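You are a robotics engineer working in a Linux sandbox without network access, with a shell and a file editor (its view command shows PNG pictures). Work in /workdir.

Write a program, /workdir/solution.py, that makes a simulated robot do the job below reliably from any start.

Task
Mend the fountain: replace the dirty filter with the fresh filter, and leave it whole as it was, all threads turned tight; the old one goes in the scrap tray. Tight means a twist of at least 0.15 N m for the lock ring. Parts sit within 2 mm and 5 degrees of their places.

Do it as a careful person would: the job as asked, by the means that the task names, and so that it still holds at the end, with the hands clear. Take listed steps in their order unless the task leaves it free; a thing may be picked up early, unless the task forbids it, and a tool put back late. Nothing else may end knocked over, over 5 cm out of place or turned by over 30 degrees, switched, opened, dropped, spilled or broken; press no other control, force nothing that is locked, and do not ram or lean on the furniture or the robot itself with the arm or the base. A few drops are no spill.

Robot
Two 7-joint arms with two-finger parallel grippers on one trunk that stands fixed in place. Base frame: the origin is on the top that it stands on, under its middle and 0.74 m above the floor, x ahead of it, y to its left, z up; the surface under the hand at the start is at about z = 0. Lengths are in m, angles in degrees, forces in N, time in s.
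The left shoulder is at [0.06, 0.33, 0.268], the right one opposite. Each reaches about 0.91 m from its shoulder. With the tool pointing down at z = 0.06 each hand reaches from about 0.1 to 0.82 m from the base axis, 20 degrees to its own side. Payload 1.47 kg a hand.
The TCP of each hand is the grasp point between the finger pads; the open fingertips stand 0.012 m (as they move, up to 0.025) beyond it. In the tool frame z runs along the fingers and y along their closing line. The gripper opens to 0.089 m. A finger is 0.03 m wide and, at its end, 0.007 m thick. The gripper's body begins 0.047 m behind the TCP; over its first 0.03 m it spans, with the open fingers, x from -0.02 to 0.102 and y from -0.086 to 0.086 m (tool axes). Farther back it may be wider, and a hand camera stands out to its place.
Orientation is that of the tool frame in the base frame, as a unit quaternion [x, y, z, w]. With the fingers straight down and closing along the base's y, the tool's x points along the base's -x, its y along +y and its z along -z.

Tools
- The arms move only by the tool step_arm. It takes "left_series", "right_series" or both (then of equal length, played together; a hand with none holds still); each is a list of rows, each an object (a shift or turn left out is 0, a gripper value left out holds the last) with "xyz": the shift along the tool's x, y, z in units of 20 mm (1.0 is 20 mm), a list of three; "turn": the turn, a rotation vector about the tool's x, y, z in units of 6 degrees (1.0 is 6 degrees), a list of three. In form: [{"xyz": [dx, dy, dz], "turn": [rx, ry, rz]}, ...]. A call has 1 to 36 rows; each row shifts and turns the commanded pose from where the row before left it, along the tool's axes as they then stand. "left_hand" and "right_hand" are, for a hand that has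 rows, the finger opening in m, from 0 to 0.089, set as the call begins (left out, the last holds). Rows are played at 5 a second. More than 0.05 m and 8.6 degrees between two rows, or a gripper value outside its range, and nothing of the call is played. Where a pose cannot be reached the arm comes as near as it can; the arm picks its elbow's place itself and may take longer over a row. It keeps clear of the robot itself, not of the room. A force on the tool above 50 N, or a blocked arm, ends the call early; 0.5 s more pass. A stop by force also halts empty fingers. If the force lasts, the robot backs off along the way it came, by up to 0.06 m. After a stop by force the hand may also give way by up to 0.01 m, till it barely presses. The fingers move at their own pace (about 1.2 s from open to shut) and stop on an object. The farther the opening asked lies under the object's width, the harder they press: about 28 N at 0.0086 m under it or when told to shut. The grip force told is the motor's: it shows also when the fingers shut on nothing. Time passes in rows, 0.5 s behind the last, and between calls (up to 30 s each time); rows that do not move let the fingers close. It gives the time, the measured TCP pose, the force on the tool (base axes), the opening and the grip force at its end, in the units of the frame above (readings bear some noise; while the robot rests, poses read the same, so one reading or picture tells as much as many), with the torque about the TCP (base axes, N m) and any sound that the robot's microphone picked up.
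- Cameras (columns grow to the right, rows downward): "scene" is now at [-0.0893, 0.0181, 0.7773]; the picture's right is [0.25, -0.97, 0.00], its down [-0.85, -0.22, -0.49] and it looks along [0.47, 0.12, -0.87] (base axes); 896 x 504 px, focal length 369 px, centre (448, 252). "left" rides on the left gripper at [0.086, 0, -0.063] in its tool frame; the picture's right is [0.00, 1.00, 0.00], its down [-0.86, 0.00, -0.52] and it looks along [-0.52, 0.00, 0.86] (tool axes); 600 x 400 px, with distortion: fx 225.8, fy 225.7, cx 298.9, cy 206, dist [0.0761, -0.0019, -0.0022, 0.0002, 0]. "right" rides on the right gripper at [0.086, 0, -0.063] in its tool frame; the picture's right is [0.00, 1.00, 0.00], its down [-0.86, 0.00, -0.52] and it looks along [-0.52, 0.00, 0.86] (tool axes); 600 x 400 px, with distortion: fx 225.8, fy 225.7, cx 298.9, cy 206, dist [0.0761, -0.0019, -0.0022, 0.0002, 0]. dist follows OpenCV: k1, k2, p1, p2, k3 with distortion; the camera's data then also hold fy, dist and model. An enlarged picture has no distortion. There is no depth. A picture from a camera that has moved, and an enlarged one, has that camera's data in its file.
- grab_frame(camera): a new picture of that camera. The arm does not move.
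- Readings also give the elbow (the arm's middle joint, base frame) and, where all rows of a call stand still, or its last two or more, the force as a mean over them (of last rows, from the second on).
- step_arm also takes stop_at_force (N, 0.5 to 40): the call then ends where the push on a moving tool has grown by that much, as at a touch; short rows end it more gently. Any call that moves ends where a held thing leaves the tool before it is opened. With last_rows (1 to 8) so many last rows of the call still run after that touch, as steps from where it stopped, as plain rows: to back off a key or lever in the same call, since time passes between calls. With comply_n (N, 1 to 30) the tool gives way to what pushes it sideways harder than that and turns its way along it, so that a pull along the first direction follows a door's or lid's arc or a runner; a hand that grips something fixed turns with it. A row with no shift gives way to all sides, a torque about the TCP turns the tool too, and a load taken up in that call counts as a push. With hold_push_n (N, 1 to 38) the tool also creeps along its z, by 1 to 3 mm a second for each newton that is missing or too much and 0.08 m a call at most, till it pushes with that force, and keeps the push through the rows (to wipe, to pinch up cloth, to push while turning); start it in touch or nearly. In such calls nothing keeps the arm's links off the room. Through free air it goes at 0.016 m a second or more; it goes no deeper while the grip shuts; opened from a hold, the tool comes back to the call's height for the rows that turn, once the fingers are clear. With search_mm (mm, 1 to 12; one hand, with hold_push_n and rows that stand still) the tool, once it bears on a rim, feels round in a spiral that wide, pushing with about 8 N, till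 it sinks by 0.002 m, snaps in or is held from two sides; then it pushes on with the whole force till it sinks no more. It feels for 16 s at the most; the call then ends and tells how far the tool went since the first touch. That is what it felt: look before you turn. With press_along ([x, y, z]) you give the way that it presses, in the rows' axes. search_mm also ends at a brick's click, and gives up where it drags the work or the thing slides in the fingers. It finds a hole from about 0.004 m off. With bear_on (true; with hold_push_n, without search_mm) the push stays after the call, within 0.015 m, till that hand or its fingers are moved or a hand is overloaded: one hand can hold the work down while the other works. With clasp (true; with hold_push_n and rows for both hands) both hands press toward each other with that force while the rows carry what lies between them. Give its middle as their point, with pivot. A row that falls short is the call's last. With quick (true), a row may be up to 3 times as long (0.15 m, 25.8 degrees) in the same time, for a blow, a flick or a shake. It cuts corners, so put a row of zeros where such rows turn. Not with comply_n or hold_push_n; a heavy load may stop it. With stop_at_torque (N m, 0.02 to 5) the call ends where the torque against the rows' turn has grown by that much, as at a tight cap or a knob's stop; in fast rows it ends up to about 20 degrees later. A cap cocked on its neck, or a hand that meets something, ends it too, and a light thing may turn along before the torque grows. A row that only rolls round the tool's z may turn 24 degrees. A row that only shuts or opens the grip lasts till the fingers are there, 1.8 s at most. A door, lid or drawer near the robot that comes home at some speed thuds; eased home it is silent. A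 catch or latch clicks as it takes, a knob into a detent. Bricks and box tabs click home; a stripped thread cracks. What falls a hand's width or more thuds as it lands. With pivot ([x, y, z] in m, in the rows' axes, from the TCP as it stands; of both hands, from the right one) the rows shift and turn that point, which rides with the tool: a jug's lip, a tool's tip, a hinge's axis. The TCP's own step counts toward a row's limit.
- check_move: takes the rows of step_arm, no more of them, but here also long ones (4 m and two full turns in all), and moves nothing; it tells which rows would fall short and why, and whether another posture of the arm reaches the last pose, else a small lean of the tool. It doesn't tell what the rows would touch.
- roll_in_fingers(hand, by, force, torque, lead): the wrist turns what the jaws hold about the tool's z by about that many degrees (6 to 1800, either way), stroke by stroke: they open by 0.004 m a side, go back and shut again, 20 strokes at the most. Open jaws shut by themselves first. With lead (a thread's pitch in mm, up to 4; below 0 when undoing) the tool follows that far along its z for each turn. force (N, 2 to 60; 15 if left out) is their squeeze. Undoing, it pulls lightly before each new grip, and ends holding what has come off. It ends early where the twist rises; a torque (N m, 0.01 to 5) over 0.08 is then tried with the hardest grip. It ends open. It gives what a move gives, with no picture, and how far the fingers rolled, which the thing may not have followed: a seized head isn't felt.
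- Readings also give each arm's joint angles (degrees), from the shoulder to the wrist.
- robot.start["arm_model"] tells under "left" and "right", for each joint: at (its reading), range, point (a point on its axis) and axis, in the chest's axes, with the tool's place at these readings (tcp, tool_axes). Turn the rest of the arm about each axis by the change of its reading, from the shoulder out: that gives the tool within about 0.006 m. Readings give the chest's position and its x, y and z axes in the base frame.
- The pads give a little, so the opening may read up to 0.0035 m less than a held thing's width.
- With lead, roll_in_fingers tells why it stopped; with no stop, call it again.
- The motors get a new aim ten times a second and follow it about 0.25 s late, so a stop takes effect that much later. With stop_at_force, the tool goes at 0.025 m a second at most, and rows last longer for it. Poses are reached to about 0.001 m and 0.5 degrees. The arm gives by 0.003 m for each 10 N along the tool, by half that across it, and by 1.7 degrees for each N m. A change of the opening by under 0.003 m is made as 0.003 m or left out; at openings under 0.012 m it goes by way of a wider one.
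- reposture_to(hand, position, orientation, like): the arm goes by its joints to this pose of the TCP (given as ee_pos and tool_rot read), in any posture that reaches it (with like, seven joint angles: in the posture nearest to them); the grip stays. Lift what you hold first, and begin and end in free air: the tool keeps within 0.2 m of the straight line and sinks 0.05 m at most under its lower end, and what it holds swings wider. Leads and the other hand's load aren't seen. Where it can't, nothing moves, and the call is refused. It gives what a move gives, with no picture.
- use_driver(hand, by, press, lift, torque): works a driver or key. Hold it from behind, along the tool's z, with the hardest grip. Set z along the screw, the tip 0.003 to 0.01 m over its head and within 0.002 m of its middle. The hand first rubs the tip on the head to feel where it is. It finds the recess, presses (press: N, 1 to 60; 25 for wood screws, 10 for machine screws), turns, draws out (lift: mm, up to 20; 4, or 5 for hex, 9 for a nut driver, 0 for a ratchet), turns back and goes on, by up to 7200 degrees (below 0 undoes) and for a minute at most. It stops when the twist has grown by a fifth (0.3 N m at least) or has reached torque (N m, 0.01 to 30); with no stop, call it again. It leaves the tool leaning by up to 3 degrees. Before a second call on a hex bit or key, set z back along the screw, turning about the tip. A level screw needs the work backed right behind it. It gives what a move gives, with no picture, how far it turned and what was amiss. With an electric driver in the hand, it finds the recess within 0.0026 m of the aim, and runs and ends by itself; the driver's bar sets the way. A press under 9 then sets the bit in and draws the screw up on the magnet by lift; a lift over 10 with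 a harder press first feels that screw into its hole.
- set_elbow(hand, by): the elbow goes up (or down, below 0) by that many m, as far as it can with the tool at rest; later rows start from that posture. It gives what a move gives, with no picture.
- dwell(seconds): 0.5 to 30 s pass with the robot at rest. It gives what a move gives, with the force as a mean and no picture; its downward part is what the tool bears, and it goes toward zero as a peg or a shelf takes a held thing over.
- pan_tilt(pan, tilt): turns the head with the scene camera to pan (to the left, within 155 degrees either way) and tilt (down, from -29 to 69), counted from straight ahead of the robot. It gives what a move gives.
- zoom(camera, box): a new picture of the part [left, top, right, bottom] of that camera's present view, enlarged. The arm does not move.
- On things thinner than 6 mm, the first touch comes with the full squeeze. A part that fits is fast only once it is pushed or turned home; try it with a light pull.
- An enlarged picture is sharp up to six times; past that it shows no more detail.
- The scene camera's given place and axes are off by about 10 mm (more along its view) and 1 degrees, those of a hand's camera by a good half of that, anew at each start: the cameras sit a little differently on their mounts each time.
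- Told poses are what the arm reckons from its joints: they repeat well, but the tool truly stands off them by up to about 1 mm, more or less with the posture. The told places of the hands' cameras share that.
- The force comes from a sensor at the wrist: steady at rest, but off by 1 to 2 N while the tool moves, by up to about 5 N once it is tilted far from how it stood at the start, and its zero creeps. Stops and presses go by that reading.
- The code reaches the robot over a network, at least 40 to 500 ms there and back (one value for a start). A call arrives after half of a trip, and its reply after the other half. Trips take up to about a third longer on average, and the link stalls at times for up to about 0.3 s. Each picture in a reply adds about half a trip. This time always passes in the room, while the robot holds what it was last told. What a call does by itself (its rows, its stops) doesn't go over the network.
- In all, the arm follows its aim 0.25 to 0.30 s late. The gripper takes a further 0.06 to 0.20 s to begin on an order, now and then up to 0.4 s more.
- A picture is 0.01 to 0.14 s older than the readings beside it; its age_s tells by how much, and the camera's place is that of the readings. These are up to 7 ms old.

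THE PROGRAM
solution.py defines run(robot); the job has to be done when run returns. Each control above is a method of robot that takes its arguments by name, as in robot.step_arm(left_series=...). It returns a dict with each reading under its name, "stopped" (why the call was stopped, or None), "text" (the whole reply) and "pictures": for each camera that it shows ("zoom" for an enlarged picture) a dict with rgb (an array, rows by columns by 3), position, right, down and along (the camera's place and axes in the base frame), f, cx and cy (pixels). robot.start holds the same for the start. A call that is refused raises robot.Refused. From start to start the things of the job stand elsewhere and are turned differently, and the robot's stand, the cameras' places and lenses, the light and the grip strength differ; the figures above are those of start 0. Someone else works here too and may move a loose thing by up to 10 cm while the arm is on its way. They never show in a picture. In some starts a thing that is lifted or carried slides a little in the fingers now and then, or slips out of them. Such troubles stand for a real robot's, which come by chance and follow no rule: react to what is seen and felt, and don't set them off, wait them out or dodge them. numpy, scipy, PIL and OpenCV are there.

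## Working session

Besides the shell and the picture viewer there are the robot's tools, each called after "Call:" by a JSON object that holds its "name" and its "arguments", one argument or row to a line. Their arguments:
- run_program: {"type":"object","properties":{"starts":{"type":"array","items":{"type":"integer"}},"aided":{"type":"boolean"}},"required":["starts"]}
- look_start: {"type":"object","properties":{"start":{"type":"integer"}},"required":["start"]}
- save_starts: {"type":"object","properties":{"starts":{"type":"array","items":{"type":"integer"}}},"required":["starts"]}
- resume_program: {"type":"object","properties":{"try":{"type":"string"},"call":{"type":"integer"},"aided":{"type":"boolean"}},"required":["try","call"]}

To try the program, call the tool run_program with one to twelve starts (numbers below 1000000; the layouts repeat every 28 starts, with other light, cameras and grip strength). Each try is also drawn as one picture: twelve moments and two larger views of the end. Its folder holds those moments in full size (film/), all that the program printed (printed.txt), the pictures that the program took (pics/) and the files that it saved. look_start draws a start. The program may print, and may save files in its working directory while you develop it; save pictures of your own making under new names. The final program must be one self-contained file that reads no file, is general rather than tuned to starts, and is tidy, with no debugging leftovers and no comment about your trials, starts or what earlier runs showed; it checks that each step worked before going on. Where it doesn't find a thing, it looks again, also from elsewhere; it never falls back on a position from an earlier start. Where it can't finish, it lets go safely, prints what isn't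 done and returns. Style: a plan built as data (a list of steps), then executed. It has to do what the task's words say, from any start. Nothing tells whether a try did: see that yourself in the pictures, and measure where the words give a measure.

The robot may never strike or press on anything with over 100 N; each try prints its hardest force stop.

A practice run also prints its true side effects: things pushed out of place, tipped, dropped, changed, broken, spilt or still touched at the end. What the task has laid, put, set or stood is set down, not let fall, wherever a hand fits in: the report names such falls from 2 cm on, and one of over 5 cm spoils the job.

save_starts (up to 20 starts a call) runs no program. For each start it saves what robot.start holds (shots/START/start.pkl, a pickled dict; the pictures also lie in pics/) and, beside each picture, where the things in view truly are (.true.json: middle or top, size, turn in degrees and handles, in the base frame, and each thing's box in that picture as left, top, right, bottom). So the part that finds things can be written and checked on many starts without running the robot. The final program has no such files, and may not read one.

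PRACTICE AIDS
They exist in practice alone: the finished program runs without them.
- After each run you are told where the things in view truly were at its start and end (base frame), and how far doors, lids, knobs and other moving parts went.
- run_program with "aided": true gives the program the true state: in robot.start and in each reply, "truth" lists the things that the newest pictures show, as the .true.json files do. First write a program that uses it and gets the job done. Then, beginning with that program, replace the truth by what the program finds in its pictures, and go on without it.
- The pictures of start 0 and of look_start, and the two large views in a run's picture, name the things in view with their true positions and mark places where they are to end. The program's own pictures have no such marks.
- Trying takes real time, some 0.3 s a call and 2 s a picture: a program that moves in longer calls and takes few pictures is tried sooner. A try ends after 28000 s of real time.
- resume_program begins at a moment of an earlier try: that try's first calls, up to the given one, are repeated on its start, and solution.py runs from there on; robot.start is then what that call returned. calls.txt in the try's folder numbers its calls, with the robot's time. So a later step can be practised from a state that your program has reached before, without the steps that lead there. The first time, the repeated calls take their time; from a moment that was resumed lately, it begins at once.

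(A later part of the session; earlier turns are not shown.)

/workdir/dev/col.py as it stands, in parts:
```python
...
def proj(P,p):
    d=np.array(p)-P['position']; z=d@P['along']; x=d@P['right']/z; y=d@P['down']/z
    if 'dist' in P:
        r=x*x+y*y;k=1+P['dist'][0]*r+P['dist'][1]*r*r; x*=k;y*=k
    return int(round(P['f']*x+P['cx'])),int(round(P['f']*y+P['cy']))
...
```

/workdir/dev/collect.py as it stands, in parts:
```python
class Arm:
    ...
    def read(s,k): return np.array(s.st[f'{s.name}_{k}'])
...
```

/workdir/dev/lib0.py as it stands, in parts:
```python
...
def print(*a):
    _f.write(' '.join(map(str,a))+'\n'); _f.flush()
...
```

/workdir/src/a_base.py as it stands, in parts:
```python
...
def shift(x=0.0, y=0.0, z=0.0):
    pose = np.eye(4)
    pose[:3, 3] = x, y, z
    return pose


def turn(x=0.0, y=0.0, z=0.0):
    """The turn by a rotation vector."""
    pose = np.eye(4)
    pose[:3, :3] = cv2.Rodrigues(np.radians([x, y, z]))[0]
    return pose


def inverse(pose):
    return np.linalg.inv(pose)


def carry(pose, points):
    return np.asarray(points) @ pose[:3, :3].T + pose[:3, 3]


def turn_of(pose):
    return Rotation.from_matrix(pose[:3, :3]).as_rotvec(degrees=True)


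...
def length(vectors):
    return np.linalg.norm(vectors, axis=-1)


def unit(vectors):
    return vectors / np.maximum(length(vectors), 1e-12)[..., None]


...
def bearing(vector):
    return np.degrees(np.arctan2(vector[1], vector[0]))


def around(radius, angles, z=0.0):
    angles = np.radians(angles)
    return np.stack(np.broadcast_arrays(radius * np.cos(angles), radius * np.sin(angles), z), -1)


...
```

View /workdir/dev/m.jpg

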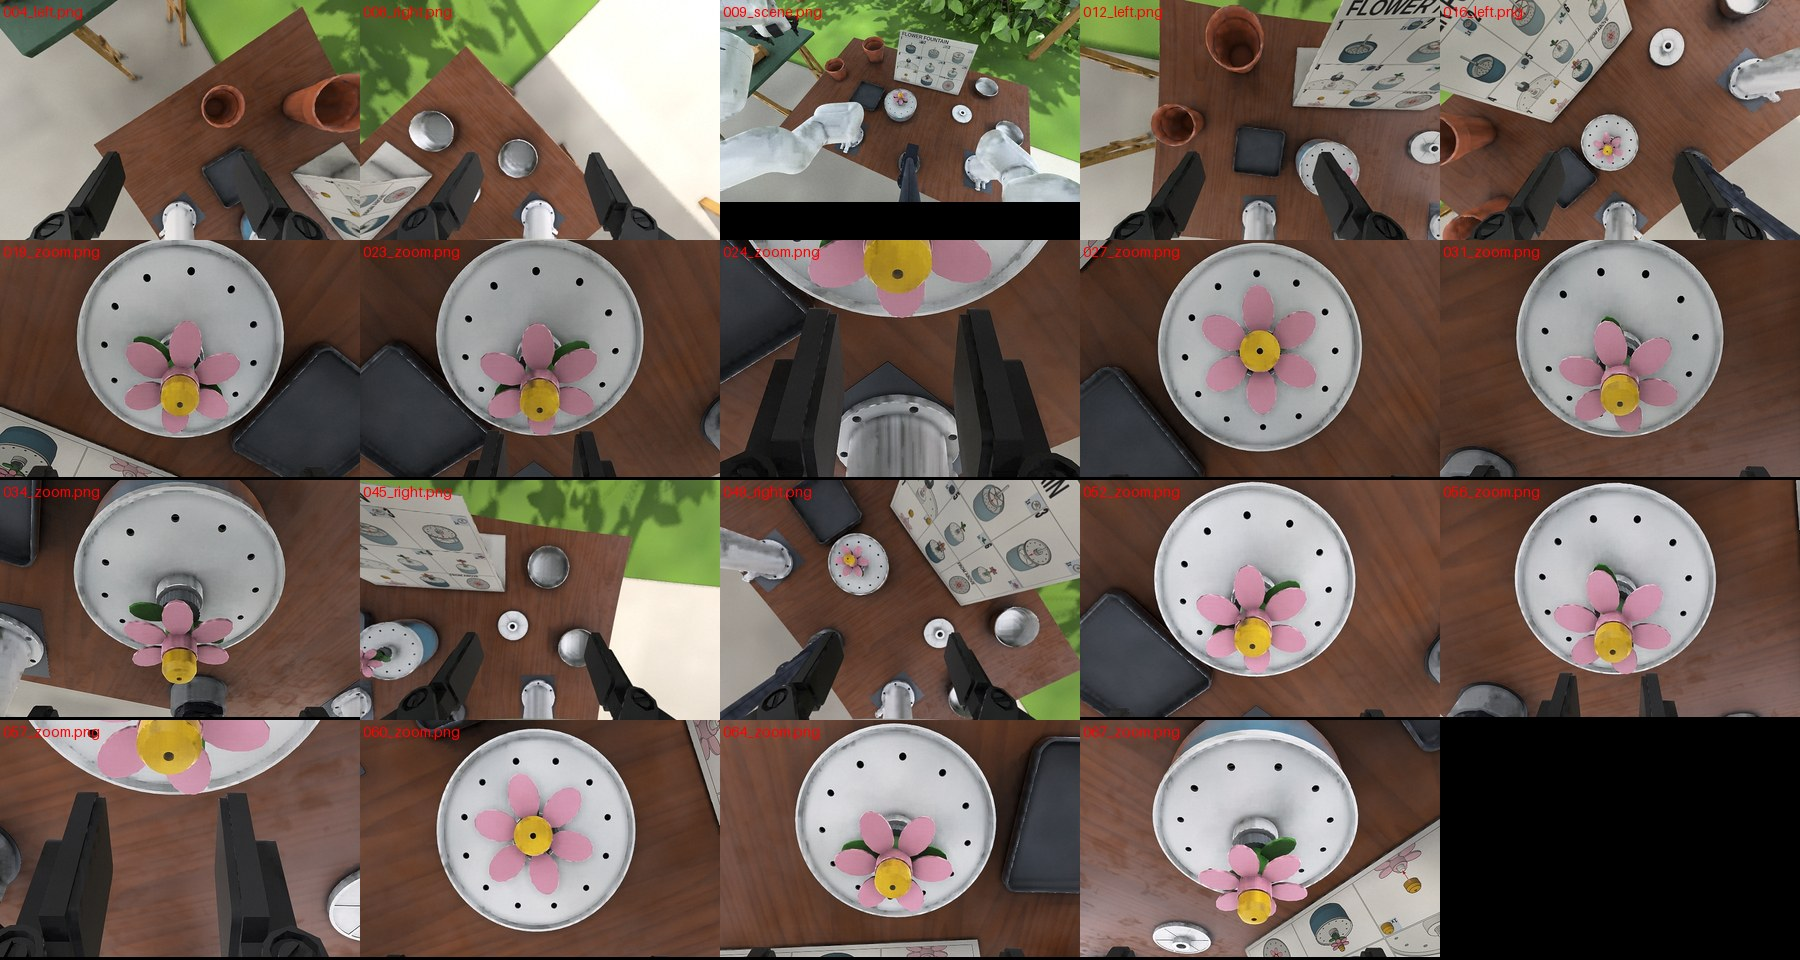

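```bash
cd /workdir; cat > src/b_shapes.py <<'E'


# ---------------------------------------------------------------- shapes

class Drum:
    """An upright cylinder, tube, cone or oval plate, given in mm."""

    def __init__(self, radius, foot, top, bore=0.0, top_radius=None, squeeze=1.0,
                 out=0.0, angle=0.0, edges="foot top side bore"):
        self.radius, self.foot, self.top, self.bore = np.array([radius, foot, top, bore]) / 1000
        self.top_radius = (top_radius or radius) / 1000
        self.frame = turn(z=angle) @ shift(x=out / 1000) @ np.diag([1, squeeze, 1, 1])
        self.unframe = inverse(self.frame)
        self.has_sides = "side" in edges
        circles = {"foot": (self.radius, self.foot), "top": (self.top_radius, self.top),
                   "bore": (self.bore, self.top), "mouth": (self.bore, self.foot)}
        self.circles = [self.circle(*circles[name]) for name in edges.split()
                        if name in circles and circles[name][0]]

    def circle(self, radius, z):
        angles = np.linspace(0, 360, int(500 * radius ** 0.55), endpoint=False)
        return carry(self.frame, around(radius, angles, z)), around(1, angles + 90) @ self.frame[:3, :3].T

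    def edges(self, eye):
        """Points on the edges and on the outline as seen from the eye, with their directions."""
        eye = carry(self.unframe, eye)
        if not self.has_sides or length(eye[:2]) < 1.2 * max(self.radius, self.top_radius):
            return self.circles
        spread = np.degrees(np.arccos(self.radius / length(eye[:2])))
        sides = [(around(self.radius, angle, self.foot), around(self.top_radius, angle, self.top))
                 for angle in bearing(eye) + np.array([spread, -spread])]
        return self.circles + [line(*carry(self.frame, ends)) for ends in sides]

    def hides(self, points, eye, skin=0.0003):
        if self.top - self.foot < 2 * skin:
            return False
        start = carry(self.unframe, points)
        way = carry(self.unframe, eye) - start
        walls = through_circle(start, way, min(self.radius, self.top_radius) - skin)
        ends = through_slab(start[:, 2], way[:, 2], self.foot + skin, self.top - skin)
        enter, leave = np.maximum(walls[0], ends[0]).clip(0), np.minimum(walls[1], ends[1])
        hole = through_circle(start, way, self.bore + skin if self.bore else 0.0)
        return (enter < leave) & ~((hole[0] <= enter) & (leave <= hole[1]))


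class Lines:
    """Straight edges, given by their ends in mm and repeated round the axis."""

    def __init__(self, ends, times):
        self.lines = [line(*carry(turn(z=360 * k / times), np.array(pair) / 1000), step=0.005)
                      for k in range(times) for pair in ends]

    def edges(self, eye):
        return self.lines

    def hides(self, points, eye, skin=0.0):
        return False


def line(start, end, step=0.0015):
    count = max(2, int(length(end - start) / step))
    return start + np.outer((np.arange(count) + 0.5) / count, end - start), np.tile(unit(end - start), (count, 1))


def through_slab(start, way, low, high):
    way = np.where(np.abs(way) < 1e-9, 1e-9, way)
    first, second = (low - start) / way, (high - start) / way
    return np.minimum(first, second), np.maximum(first, second)


def through_circle(start, way, radius):
    square = (way[:, :2] ** 2).sum(1) + 1e-12
    middle = -(start[:, :2] * way[:, :2]).sum(1) / square
    half = np.sqrt((middle ** 2 - ((start[:, :2] ** 2).sum(1) - radius ** 2) / square).clip(0))
    return middle - half, middle + half
E
cat > dev/v0.py <<'E'

class View:
    def __init__(self, picture, pose=None, tool=None, opening=0.0):
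        self.focal, self.centre = picture["f"], np.array([picture["cx"], picture["cy"]]) - PIX
        self.rgb = picture["rgb"]
        if "dist" in picture:
            lens = np.array([[self.focal, 0, self.centre[0]], [0, self.focal, self.centre[1]], [0, 0, 1]])
            self.rgb = cv2.undistort(self.rgb, lens, np.array(picture["dist"], float))
        self.pose = np.eye(4)
        self.pose[:3] = np.transpose([picture[key] for key in ("right", "down", "along", "position")])
        if pose is not None: self.pose = pose
        self.tool, self.opening = tool, opening
        self.smooth = cv2.GaussianBlur(self.rgb.astype(np.float32), (0, 0), 1.0)
        slope = (cv2.Scharr(self.smooth, -1, 1, 0) + 1j * cv2.Scharr(self.smooth, -1, 0, 1)) / 32
        self.power, self.grain = (np.abs(slope) ** 2).sum(2), (slope ** 2).sum(2)
        self.noise = max(6 * np.median(self.power), 4.0)
    @property
    def eye(self): return self.pose[:3, 3]
    def project(self, points):
        local = (points - self.eye) @ self.pose[:3, :3]
        return self.centre + self.focal * local[..., :2] / local[..., 2:].clip(1e-3)
    def sample(self, image, pixels):
        return ndimage.map_coordinates(image, [pixels[..., 1], pixels[..., 0]], order=1)
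    def shows(self, points):
        pixels = self.project(points)
        seen = ((pixels > 3) & (pixels < np.array(self.rgb.shape[1::-1]) - 4)).all(1)
        if self.tool is not None:
            start = carry(inverse(self.tool), points)
            way = carry(inverse(self.tool), self.eye) - start
            tip = fingertip(self.opening)
            for side, (thick, end) in product((1, -1), ((0.008, tip + 0.001), (0.018, tip - 0.014), (0.045, tip - 0.04))):
                enter, leave = through_slab(start * (1, side, 1), way * (1, side, 1), np.array([-0.016, self.opening / 2 - 0.001, -0.06]), np.array([0.016, self.opening / 2 + thick, end]))
                seen &= enter.max(1).clip(0) > leave.min(1)
        return seen
PIX=0.0
def fingertip(opening):
    return np.sqrt(0.055 ** 2 - (opening / 2 - 0.009) ** 2) - 0.0305
def visible_edges(view, solids, pose, blockers=(), ids=False):
    eye = carry(inverse(pose), view.eye)
    ee=[(i,j,e) for i,solid in enumerate(solids) for j,e in enumerate(solid.edges(eye))]
    points, ways = map(np.concatenate, zip(*[e for _,_,e in ee]))
    points, ways = carry(pose, points), ways @ pose[:3, :3].T
    seen = view.shows(points)
    for ss, at in [(solids, pose), *blockers]:
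        local, e = carry(inverse(at), points), carry(inverse(at), view.eye)
        for solid in ss:
            seen &= ~np.array(solid.hides(local, e))
    if ids: return points[seen], ways[seen], np.concatenate([[(i,j)]*len(e[0]) for i,j,e in ee])[seen]
    return points[seen], ways[seen]
def across(view, points, ways):
    pixels = view.project(points)
    along = unit(view.project(points + 1e-4 * ways) - pixels)
    return pixels, along[..., ::-1] * (1, -1)
def match(view, pixels, normals, width):
    steps = np.linspace(-2.5, 2.5, 21) * width
    spots = pixels[:, None] + steps[:, None] * normals[:, None]
    facing = (normals @ (1, -1j)) ** 2
    strength = (view.sample(view.grain, spots) * facing[:, None]).real.clip(0)
    weight = (strength if width<2 else np.sqrt(strength*view.noise)) * np.exp(-0.5 * (steps / width) ** 2)
    peak = weight.max(1)
    weight = weight ** 2
    return weight @ steps / (weight.sum(1) + 1e-9), peak / (peak + view.noise)
def refine(view, solids, pose, slack, widths=(0.002, 0.001, 0.0005, 0.0003), blockers=()):
    moved = np.zeros(6)
    slack = np.array([*np.array(slack[:3]) / 1000, *np.radians(slack[3:])])
    for width in widths:
        points, ways = visible_edges(view, solids, pose, blockers)
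        if len(points) < 10: return pose, 0.0
        points, ways = carry(inverse(pose), points), ways @ pose[:3, :3]
        for _ in range(5):
            spots = carry(pose, points)
            pixels, normals = across(view, spots, ways @ pose[:3, :3].T)
            reach = max(1.2, width * view.focal / length(spots.mean(0) - view.eye))
            gap, trust = match(view, pixels, normals, reach)
            by_shift = np.stack([((view.project(spots + 1e-5 * axis) - pixels) * normals).sum(1) / 1e-5 for axis in np.eye(3)], 1)
            slope = np.hstack([by_shift, np.cross(spots - pose[:3, 3], by_shift)])
            weight = trust / (reach ** 2 + 2 * gap ** 2) / 10
            step = np.linalg.solve(slope.T * weight @ slope + np.diag(slack ** -2.0), slope.T * weight @ gap - moved / slack ** 2)
            moved += step
            pose = shift(*pose[:3, 3] + step[:3]) @ turn(*np.degrees(step[3:])) @ shift(*-pose[:3, 3]) @ pose
    return pose, float(np.mean(trust * (np.abs(gap) < reach)))
def slide(view, solids, pose, offsets, step, blockers=()):
    points, ways = visible_edges(view, solids, pose, blockers)
    if len(points)<10: return -1, pose
    pick = slice(None, None, len(points) // 150 + 1)
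    blur = max(0.8, 0.5 * step * view.focal / length(pose[:3, 3] - view.eye))
    field = view.grain / (view.power + view.noise)
    field = cv2.GaussianBlur(field.real, (0, 0), blur) + 1j * cv2.GaussianBlur(field.imag, (0, 0), blur)
    pixels, normals = across(view, points[pick] + offsets[:, None], ways[pick])
    scores = (view.sample(field, pixels) * (normals @ (1, -1j)) ** 2).real.mean(1)
    return scores.max(), shift(*offsets[scores.argmax()]) @ pose
def grid(reach, step, first=(1, 0, 0), second=(0, 1, 0)):
    marks = np.arange(-reach, reach + step / 2, step)
    return np.array([a * np.array(first) + b * np.array(second) for a in marks for b in marks if np.hypot(a, b) <= reach + step / 2])
E
cat > dev/shapes0.py <<'E'
CAP=[Drum(12,0,11,edges="foot top side"),Drum(12,11,16.5,bore=1.6,top_radius=8.5,edges="top bore")]
PETAL=[Drum(13,0,14,bore=6.6,edges="top side bore")]+[Drum(15.5,0.5,3,squeeze=10/15.5,out=27.5,angle=60*k,edges="top") for k in range(6)]
STEM=[Drum(10.5,0,30,bore=6.6)]+[Drum(16,9,11,squeeze=0.5,out=26,angle=180*k,edges="top") for k in range(2)]
RING=[Drum(16.7,0,14,bore=8.7)]
DISH=[Drum(88,0,9,bore=85,edges="foot top bore"),Drum(86,0,4,bore=9.5,edges=""),Drum(20,4,23,bore=9.5)]+[Drum(2.6,4,4,out=66,angle=15+30*k,edges="top") for k in range(12)]
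FILTER=[Drum(55,0,8,bore=51,edges="foot top bore"),Drum(52,0,7,bore=9.5,edges=""),Drum(17,7.5,22,bore=9.5),Lines([((18,1.5,8),(50,1.5,8)),((18,-1.5,8),(50,-1.5,8))],6)]
BASIN=[Drum(86.5,60,70,bore=82.5,edges="top bore"),Drum(83,30,60,bore=57,edges="bore"),Drum(75,0,52,edges=""),Drum(8,52,100,edges="side"),Drum(6,100,158.5,edges="side top"),Drum(4.7,158.5,160,edges="top")]
def raised(solids,dz):
    import copy
    out=[]
    for s in solids:
        s=copy.copy(s); s.frame=shift(z=dz)@s.frame; s.unframe=inverse(s.frame); s.circles=[(p+[0,0,dz],w) for p,w in s.circles]; out.append(s)
    return out
WHOLE=raised(DISH,0.070)+raised(CAP,0.152)+raised(PETAL,0.137)
E
cat > dev/off.py <<'E'
import sys,pickle,glob,json,os
from PIL import Image
np.set_printoptions(precision=2,suppress=True,linewidth=170)
MOUNT=np.eye(4); MOUNT[:3]=np.transpose([[0,1,0],[-0.8563,0,-0.5165],[-0.5165,0,0.8563],[0.086,0,-0.063]])
def tool_of(st,h):
    T=shift(*st[h+'_ee_pos']);T[:3,:3]=Rotation.from_quat(st[h+'_tool_rot']).as_matrix();return T
def load(run):
    rec=pickle.load(open(run+'/rec.pkl','rb')); files=sorted([f for f in glob.glob(run+'/pics/*.png') if not os.path.basename(f).startswith('000')],key=lambda f:int(os.path.basename(f).split('_')[0]))
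    rr=[r for r in rec[1:] if r['pics']]; out=[]
    for r,f in zip(rr,files[-len(rr):]):
        p=dict(list(r['pics'].values())[0]); out.append(dict(r,file=f,pic=p,cam=r['kw'].get('camera','scene'),T={t['name']:t for t in r['truth'] or []}))
    return out
def picture(r):
    return dict(r['pic'],rgb=np.array(Image.open(r['file']).convert('RGB')))
def picfile(f):
    return dict(json.load(open(f[:-4]+'.json')),rgb=np.array(Image.open(f).convert('RGB')))
def sheet(ims,cols=3,out='/workdir/dev/m.jpg',w=None):
    if w: ims=[cv2.resize(i,(w,int(i.shape[0]*w/i.shape[1])),interpolation=cv2.INTER_AREA) for i in ims]
    H=max(i.shape[0] for i in ims);W=max(i.shape[1] for i in ims); S=np.zeros((H*((len(ims)+cols-1)//cols),W*cols,3),np.uint8)
    for k,i in enumerate(ims): S[k//cols*H:k//cols*H+i.shape[0],k%cols*W:k%cols*W+i.shape[1]]=i
    Image.fromarray(S).save(out,quality=92,subsampling=0)
def dots(im,px,col=(255,0,0)):
    for u,v in px: cv2.circle(im,(int(round(u)),int(round(v))),1,col,-1)
    return im
E
cat > dev/t1.py <<'E'
for f in ['src/a_base.py','src/b_shapes.py','dev/v0.py','dev/shapes0.py','dev/off.py']: exec(open(f).read())
import time
ims=[]
for r in load('runs/011_start0'):
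    if r['name']!='zoom' or r['kw']['box'][0]==209: continue
    h=r['cam']; tool=tool_of(r['state'],h); v=View(picture(r),None,tool,r['state'][h+'_width'])
    M=inverse(tool)@v.pose
    t=r['T']['drinking dish']; P=shift(*t['centre'][:2],t['foot_top_z'][0]-0.07)@turn(z=t['yaw'])
    t0=time.time(); sc,P1=slide(v,WHOLE,P,grid(0.016,0.002),0.002); t1=time.time()
    P2,q=refine(v,WHOLE,P1,[10,10,10,5,5,10]); 
    print(h,M[:3,3]*1000,turn_of(inverse(MOUNT)@M),round(sc,2),round(q,2),(P2-P)[:3,3]*1000,turn_of(P2@inverse(P)),round(t1-t0,2),round(time.time()-t1,2),v.noise)
    ims.append(dots(v.rgb.copy(),v.project(visible_edges(v,WHOLE,P2)[0])))
sheet([ims[i] for i in(0,2,4)])
E
python3 dev/t1.py
```

```text
left [ 87.12  -0.48 -61.9 ] [ 0.06 -0.09  0.02] 0.42 0.61 [-0.04 -0.64 -0.1 ] [ 0.78 -1.19  0.25] 0.01 0.06 8.603024
left [ 86.83  -0.41 -61.63] [ 0.09 -0.05  0.03] 0.38 0.61 [ 0.41  0.19 -0.59] [0.96 1.2  0.27] 0.01 0.06 7.969816
left [ 86.76  -0.6  -62.4 ] [-0.05  0.02  0.1 ] 0.45 0.59 [ 1.86 -1.35  1.66] [-0.05  0.18  0.35] 0.01 0.06 8.304982
left [ 87.02  -0.75 -61.66] [-0.16 -0.04  0.02] 0.44 0.64 [-0.93  0.38  0.03] [-1.25  0.56  0.43] 0.01 0.05 8.80282
left [ 86.94  -0.74 -62.  ] [-0.07  0.09  0.06] 0.34 0.58 [-2.96 -0.04 -1.49] [-0.87  2.61  0.27] 0.01 0.06 14.560299
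right [ 84.77  -0.7  -63.1 ] [-0.01  0.03  0.2 ] 0.4 0.65 [-0.39  7.49 -4.55] [0.68 0.98 0.45] 0.01 0.06 8.625612
right [ 85.22  -0.82 -62.82] [-0.14 -0.04  0.04] 0.38 0.64 [-7.39 -3.29 -4.53] [-1.3   0.49  0.45] 0.01 0.05 9.465426
right [ 85.19  -1.41 -62.42] [-0.18 -0.02  0.06] 0.4 0.6 [-5.22  0.78 -4.81] [ 0.04 -0.11  0.42] 0.01 0.06 7.9778523
right [ 85.91  -1.1  -62.8 ] [-0.13  0.02 -0.  ] 0.41 0.64 [ 5.23 -5.68 -4.44] [ 0.01 -1.2   0.3 ] 0.01 0.06 10.92373
right [ 85.02  -1.13 -62.56] [-0.07 -0.06  0.03] 0.32 0.48 [-1.89 -6.65 -0.64] [-1.5  -1.16  0.69] 0.01 0.05 15.240406
```

View /workdir/dev/m.jpg

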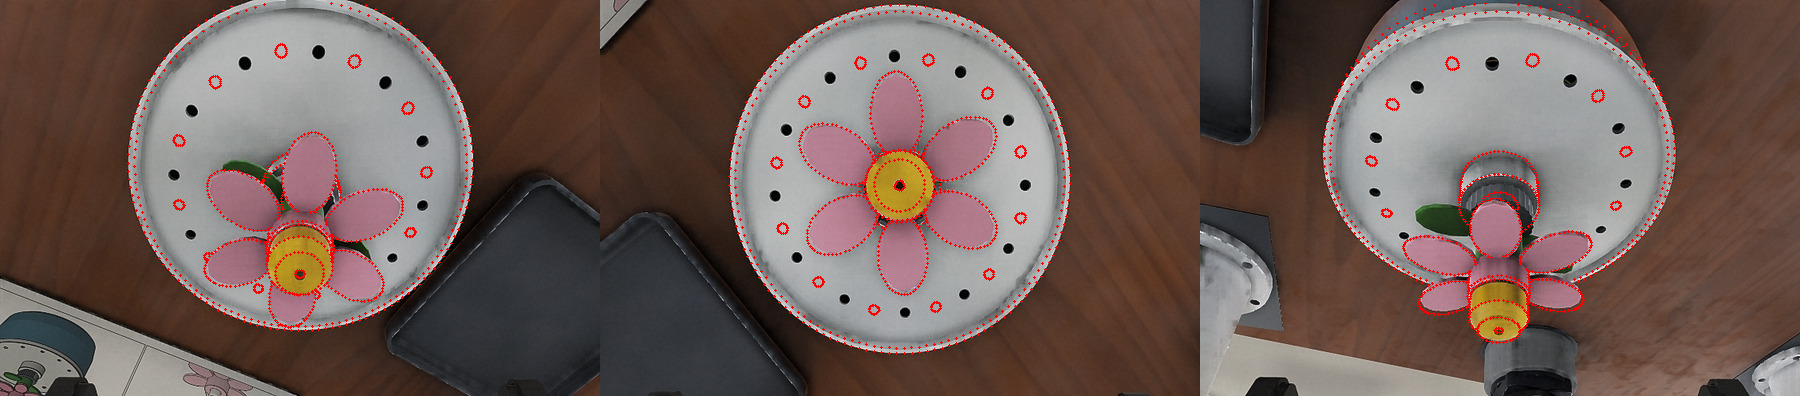

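```bash
cd /workdir && ls -la . src dev runs && cat src/a_base.py src/b_shapes.py
```

```text
.:
total 44
drwxr-xr-x  8 agent agent 4096 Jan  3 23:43 .
drwxr-xr-x 22 root  root  4096 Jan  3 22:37 ..
drwxr-xr-x  2 agent agent 4096 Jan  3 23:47 dev
drwxr-xr-x  2 agent agent 4096 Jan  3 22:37 pics
drwxr-xr-x 21 agent agent 4096 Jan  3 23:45 runs
drwxr-xr-x 30 agent agent 4096 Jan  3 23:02 shots
-rw-r--r--  1 agent agent 7331 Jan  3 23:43 solution.py
drwxr-xr-x  2 agent agent 4096 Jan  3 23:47 src
drwxr-xr-x  3 agent agent 4096 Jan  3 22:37 start0

dev:
total 2624
drwxr-xr-x 2 agent agent   4096 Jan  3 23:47 .
drwxr-xr-x 8 agent agent   4096 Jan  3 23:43 ..
-rw-r--r-- 1 agent agent   1084 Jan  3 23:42 col.py
-rw-r--r-- 1 agent agent   3150 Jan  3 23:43 collect.py
-rw-r--r-- 1 agent agent   2802 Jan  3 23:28 lib0.py
-rw-r--r-- 1 agent agent 260557 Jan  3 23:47 m.jpg
-rw-r--r-- 1 agent agent 510144 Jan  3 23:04 m0.jpg
-rw-r--r-- 1 agent agent 478439 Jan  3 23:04 m12.jpg
-rw-r--r-- 1 agent agent 541156 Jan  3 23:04 m18.jpg
-rw-r--r-- 1 agent agent 328585 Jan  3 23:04 m24.jpg
-rw-r--r-- 1 agent agent 506017 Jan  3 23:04 m6.jpg
-rw-r--r-- 1 agent agent    670 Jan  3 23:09 mont.py
-rw-r--r-- 1 agent agent   1573 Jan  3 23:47 off.py
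-rw-r--r-- 1 agent agent   1796 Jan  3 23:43 proxy.py
-rw-r--r-- 1 agent agent   1219 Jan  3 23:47 shapes0.py
-rw-r--r-- 1 agent agent    845 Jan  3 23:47 t1.py
-rw-r--r-- 1 agent agent   5758 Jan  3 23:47 v0.py

runs:
total 84
drwxr-xr-x 21 agent agent 4096 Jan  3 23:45 .
drwxr-xr-x  8 agent agent 4096 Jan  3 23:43 ..
drwxr-xr-x  4 agent agent 4096 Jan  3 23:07 003_start0
drwxr-xr-x  4 agent agent 4096 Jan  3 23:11 004_start0
drwxr-xr-x  4 agent agent 4096 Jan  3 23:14 005_start0
drwxr-xr-x  4 agent agent 4096 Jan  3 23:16 006_start0
drwxr-xr-x  4 agent agent 4096 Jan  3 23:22 007_start0
drwxr-xr-x  4 agent agent 4096 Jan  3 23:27 008_start0
drwxr-xr-x  4 agent agent 4096 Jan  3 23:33 009_start0
drwxr-xr-x  4 agent agent 4096 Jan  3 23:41 010_start0
drwxr-xr-x  4 agent agent 4096 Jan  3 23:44 011_start0
drwxr-xr-x  4 agent agent 4096 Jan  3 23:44 011_start13
drwxr-xr-x  4 agent agent 4096 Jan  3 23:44 011_start26
drwxr-xr-x  4 agent agent 4096 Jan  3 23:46 012_start1
drwxr-xr-x  4 agent agent 4096 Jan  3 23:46 012_start10
drwxr-xr-x  4 agent agent 4096 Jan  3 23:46 012_start12
drwxr-xr-x  4 agent agent 4096 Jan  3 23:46 012_start20
drwxr-xr-x  4 agent agent 4096 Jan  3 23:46 012_start23
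drwxr-xr-x  4 agent agent 4096 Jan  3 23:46 012_start27
drwxr-xr-x  4 agent agent 4096 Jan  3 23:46 012_start4
drwxr-xr-x  4 agent agent 4096 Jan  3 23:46 012_start7

src:
total 16
drwxr-xr-x 2 agent agent 4096 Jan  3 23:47 .
drwxr-xr-x 8 agent agent 4096 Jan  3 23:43 ..
-rw-r--r-- 1 agent agent 2385 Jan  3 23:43 a_base.py
-rw-r--r-- 1 agent agent 3525 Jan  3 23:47 b_shapes.py
"""Replace the filter of the flower fountain.

The parts are strung on the post of the basin. They are taken off from the top down and
parked on the table, the filters are swapped, and the parts go back in reverse order.
Lengths are in m, angles in degrees, and poses are 4 x 4 matrices in the base frame.
"""
from dataclasses import dataclass, field
from itertools import product

import cv2
import numpy as np
from scipy import ndimage
from scipy.optimize import least_squares
from scipy.spatial.transform import Rotation


class Trouble(Exception):
    """A step did not work out."""


# ---------------------------------------------------------------- geometry

def shift(x=0.0, y=0.0, z=0.0):
    pose = np.eye(4)
    pose[:3, 3] = x, y, z
    return pose


def turn(x=0.0, y=0.0, z=0.0):
    """The turn by a rotation vector."""
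    pose = np.eye(4)
    pose[:3, :3] = cv2.Rodrigues(np.radians([x, y, z]))[0]
    return pose


def inverse(pose):
    return np.linalg.inv(pose)


def carry(pose, points):
    return np.asarray(points) @ pose[:3, :3].T + pose[:3, 3]


def turn_of(pose):
    return Rotation.from_matrix(pose[:3, :3]).as_rotvec(degrees=True)


def nudged(pose, change):
    """The pose after a shift (mm) and a turn in its own axes."""
    return pose @ shift(*np.asarray(change[:3]) / 1000) @ turn(*change[3:])


def length(vectors):
    return np.linalg.norm(vectors, axis=-1)


def unit(vectors):
    return vectors / np.maximum(length(vectors), 1e-12)[..., None]


def wrap(angle, period=360):
    return (angle + period / 2) % period - period / 2


def bearing(vector):
    return np.degrees(np.arctan2(vector[1], vector[0]))


def around(radius, angles, z=0.0):
    angles = np.radians(angles)
    return np.stack(np.broadcast_arrays(radius * np.cos(angles), radius * np.sin(angles), z), -1)


def swing(start, end):
    """The shortest turn that takes one direction to another."""
    axis = np.cross(start, end)
    return turn(*unit(axis) * np.degrees(np.arctan2(length(axis), np.dot(start, end))))


def tilt_of(pose):
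    return np.degrees(np.arccos(np.clip(pose[2, 2], -1, 1)))


def yaw_of(pose):
    return bearing((swing(pose[:3, 2], (0, 0, 1)) @ pose)[:3, 0])


def pointing(heading, lean=0.0):
    """The tool pointing down with its camera looking along the heading, leaning to the camera's side."""
    return turn(z=heading) @ turn(y=180 - lean)


# ---------------------------------------------------------------- shapes

class Drum:
    """An upright cylinder, tube, cone or oval plate, given in mm."""

    def __init__(self, radius, foot, top, bore=0.0, top_radius=None, squeeze=1.0,
                 out=0.0, angle=0.0, edges="foot top side bore"):
        self.radius, self.foot, self.top, self.bore = np.array([radius, foot, top, bore]) / 1000
        self.top_radius = (top_radius or radius) / 1000
        self.frame = turn(z=angle) @ shift(x=out / 1000) @ np.diag([1, squeeze, 1, 1])
        self.unframe = inverse(self.frame)
        self.has_sides = "side" in edges
        circles = {"foot": (self.radius, self.foot), "top": (self.top_radius, self.top),
                   "bore": (self.bore, self.top), "mouth": (self.bore, self.foot)}
        self.circles = [self.circle(*circles[name]) for name in edges.split()
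                        if name in circles and circles[name][0]]

    def circle(self, radius, z):
        angles = np.linspace(0, 360, int(500 * radius ** 0.55), endpoint=False)
        return carry(self.frame, around(radius, angles, z)), around(1, angles + 90) @ self.frame[:3, :3].T

    def edges(self, eye):
        """Points on the edges and on the outline as seen from the eye, with their directions."""
        eye = carry(self.unframe, eye)
        if not self.has_sides or length(eye[:2]) < 1.2 * max(self.radius, self.top_radius):
            return self.circles
        spread = np.degrees(np.arccos(self.radius / length(eye[:2])))
        sides = [(around(self.radius, angle, self.foot), around(self.top_radius, angle, self.top))
                 for angle in bearing(eye) + np.array([spread, -spread])]
        return self.circles + [line(*carry(self.frame, ends)) for ends in sides]

    def hides(self, points, eye, skin=0.0003):
        if self.top - self.foot < 2 * skin:
            return False
        start = carry(self.unframe, points)
        way = carry(self.unframe, eye) - start
        walls = through_circle(start, way, min(self.radius, self.top_radius) - skin)
        ends = through_slab(start[:, 2], way[:, 2], self.foot + skin, self.top - skin)
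        enter, leave = np.maximum(walls[0], ends[0]).clip(0), np.minimum(walls[1], ends[1])
        hole = through_circle(start, way, self.bore + skin if self.bore else 0.0)
        return (enter < leave) & ~((hole[0] <= enter) & (leave <= hole[1]))


class Lines:
    """Straight edges, given by their ends in mm and repeated round the axis."""

    def __init__(self, ends, times):
        self.lines = [line(*carry(turn(z=360 * k / times), np.array(pair) / 1000), step=0.005)
                      for k in range(times) for pair in ends]

    def edges(self, eye):
        return self.lines

    def hides(self, points, eye, skin=0.0):
        return False


def line(start, end, step=0.0015):
    count = max(2, int(length(end - start) / step))
    return start + np.outer((np.arange(count) + 0.5) / count, end - start), np.tile(unit(end - start), (count, 1))


def through_slab(start, way, low, high):
    way = np.where(np.abs(way) < 1e-9, 1e-9, way)
    first, second = (low - start) / way, (high - start) / way
    return np.minimum(first, second), np.maximum(first, second)


def through_circle(start, way, radius):
    square = (way[:, :2] ** 2).sum(1) + 1e-12
    middle = -(start[:, :2] * way[:, :2]).sum(1) / square
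    half = np.sqrt((middle ** 2 - ((start[:, :2] ** 2).sum(1) - radius ** 2) / square).clip(0))
    return middle - half, middle + half
```

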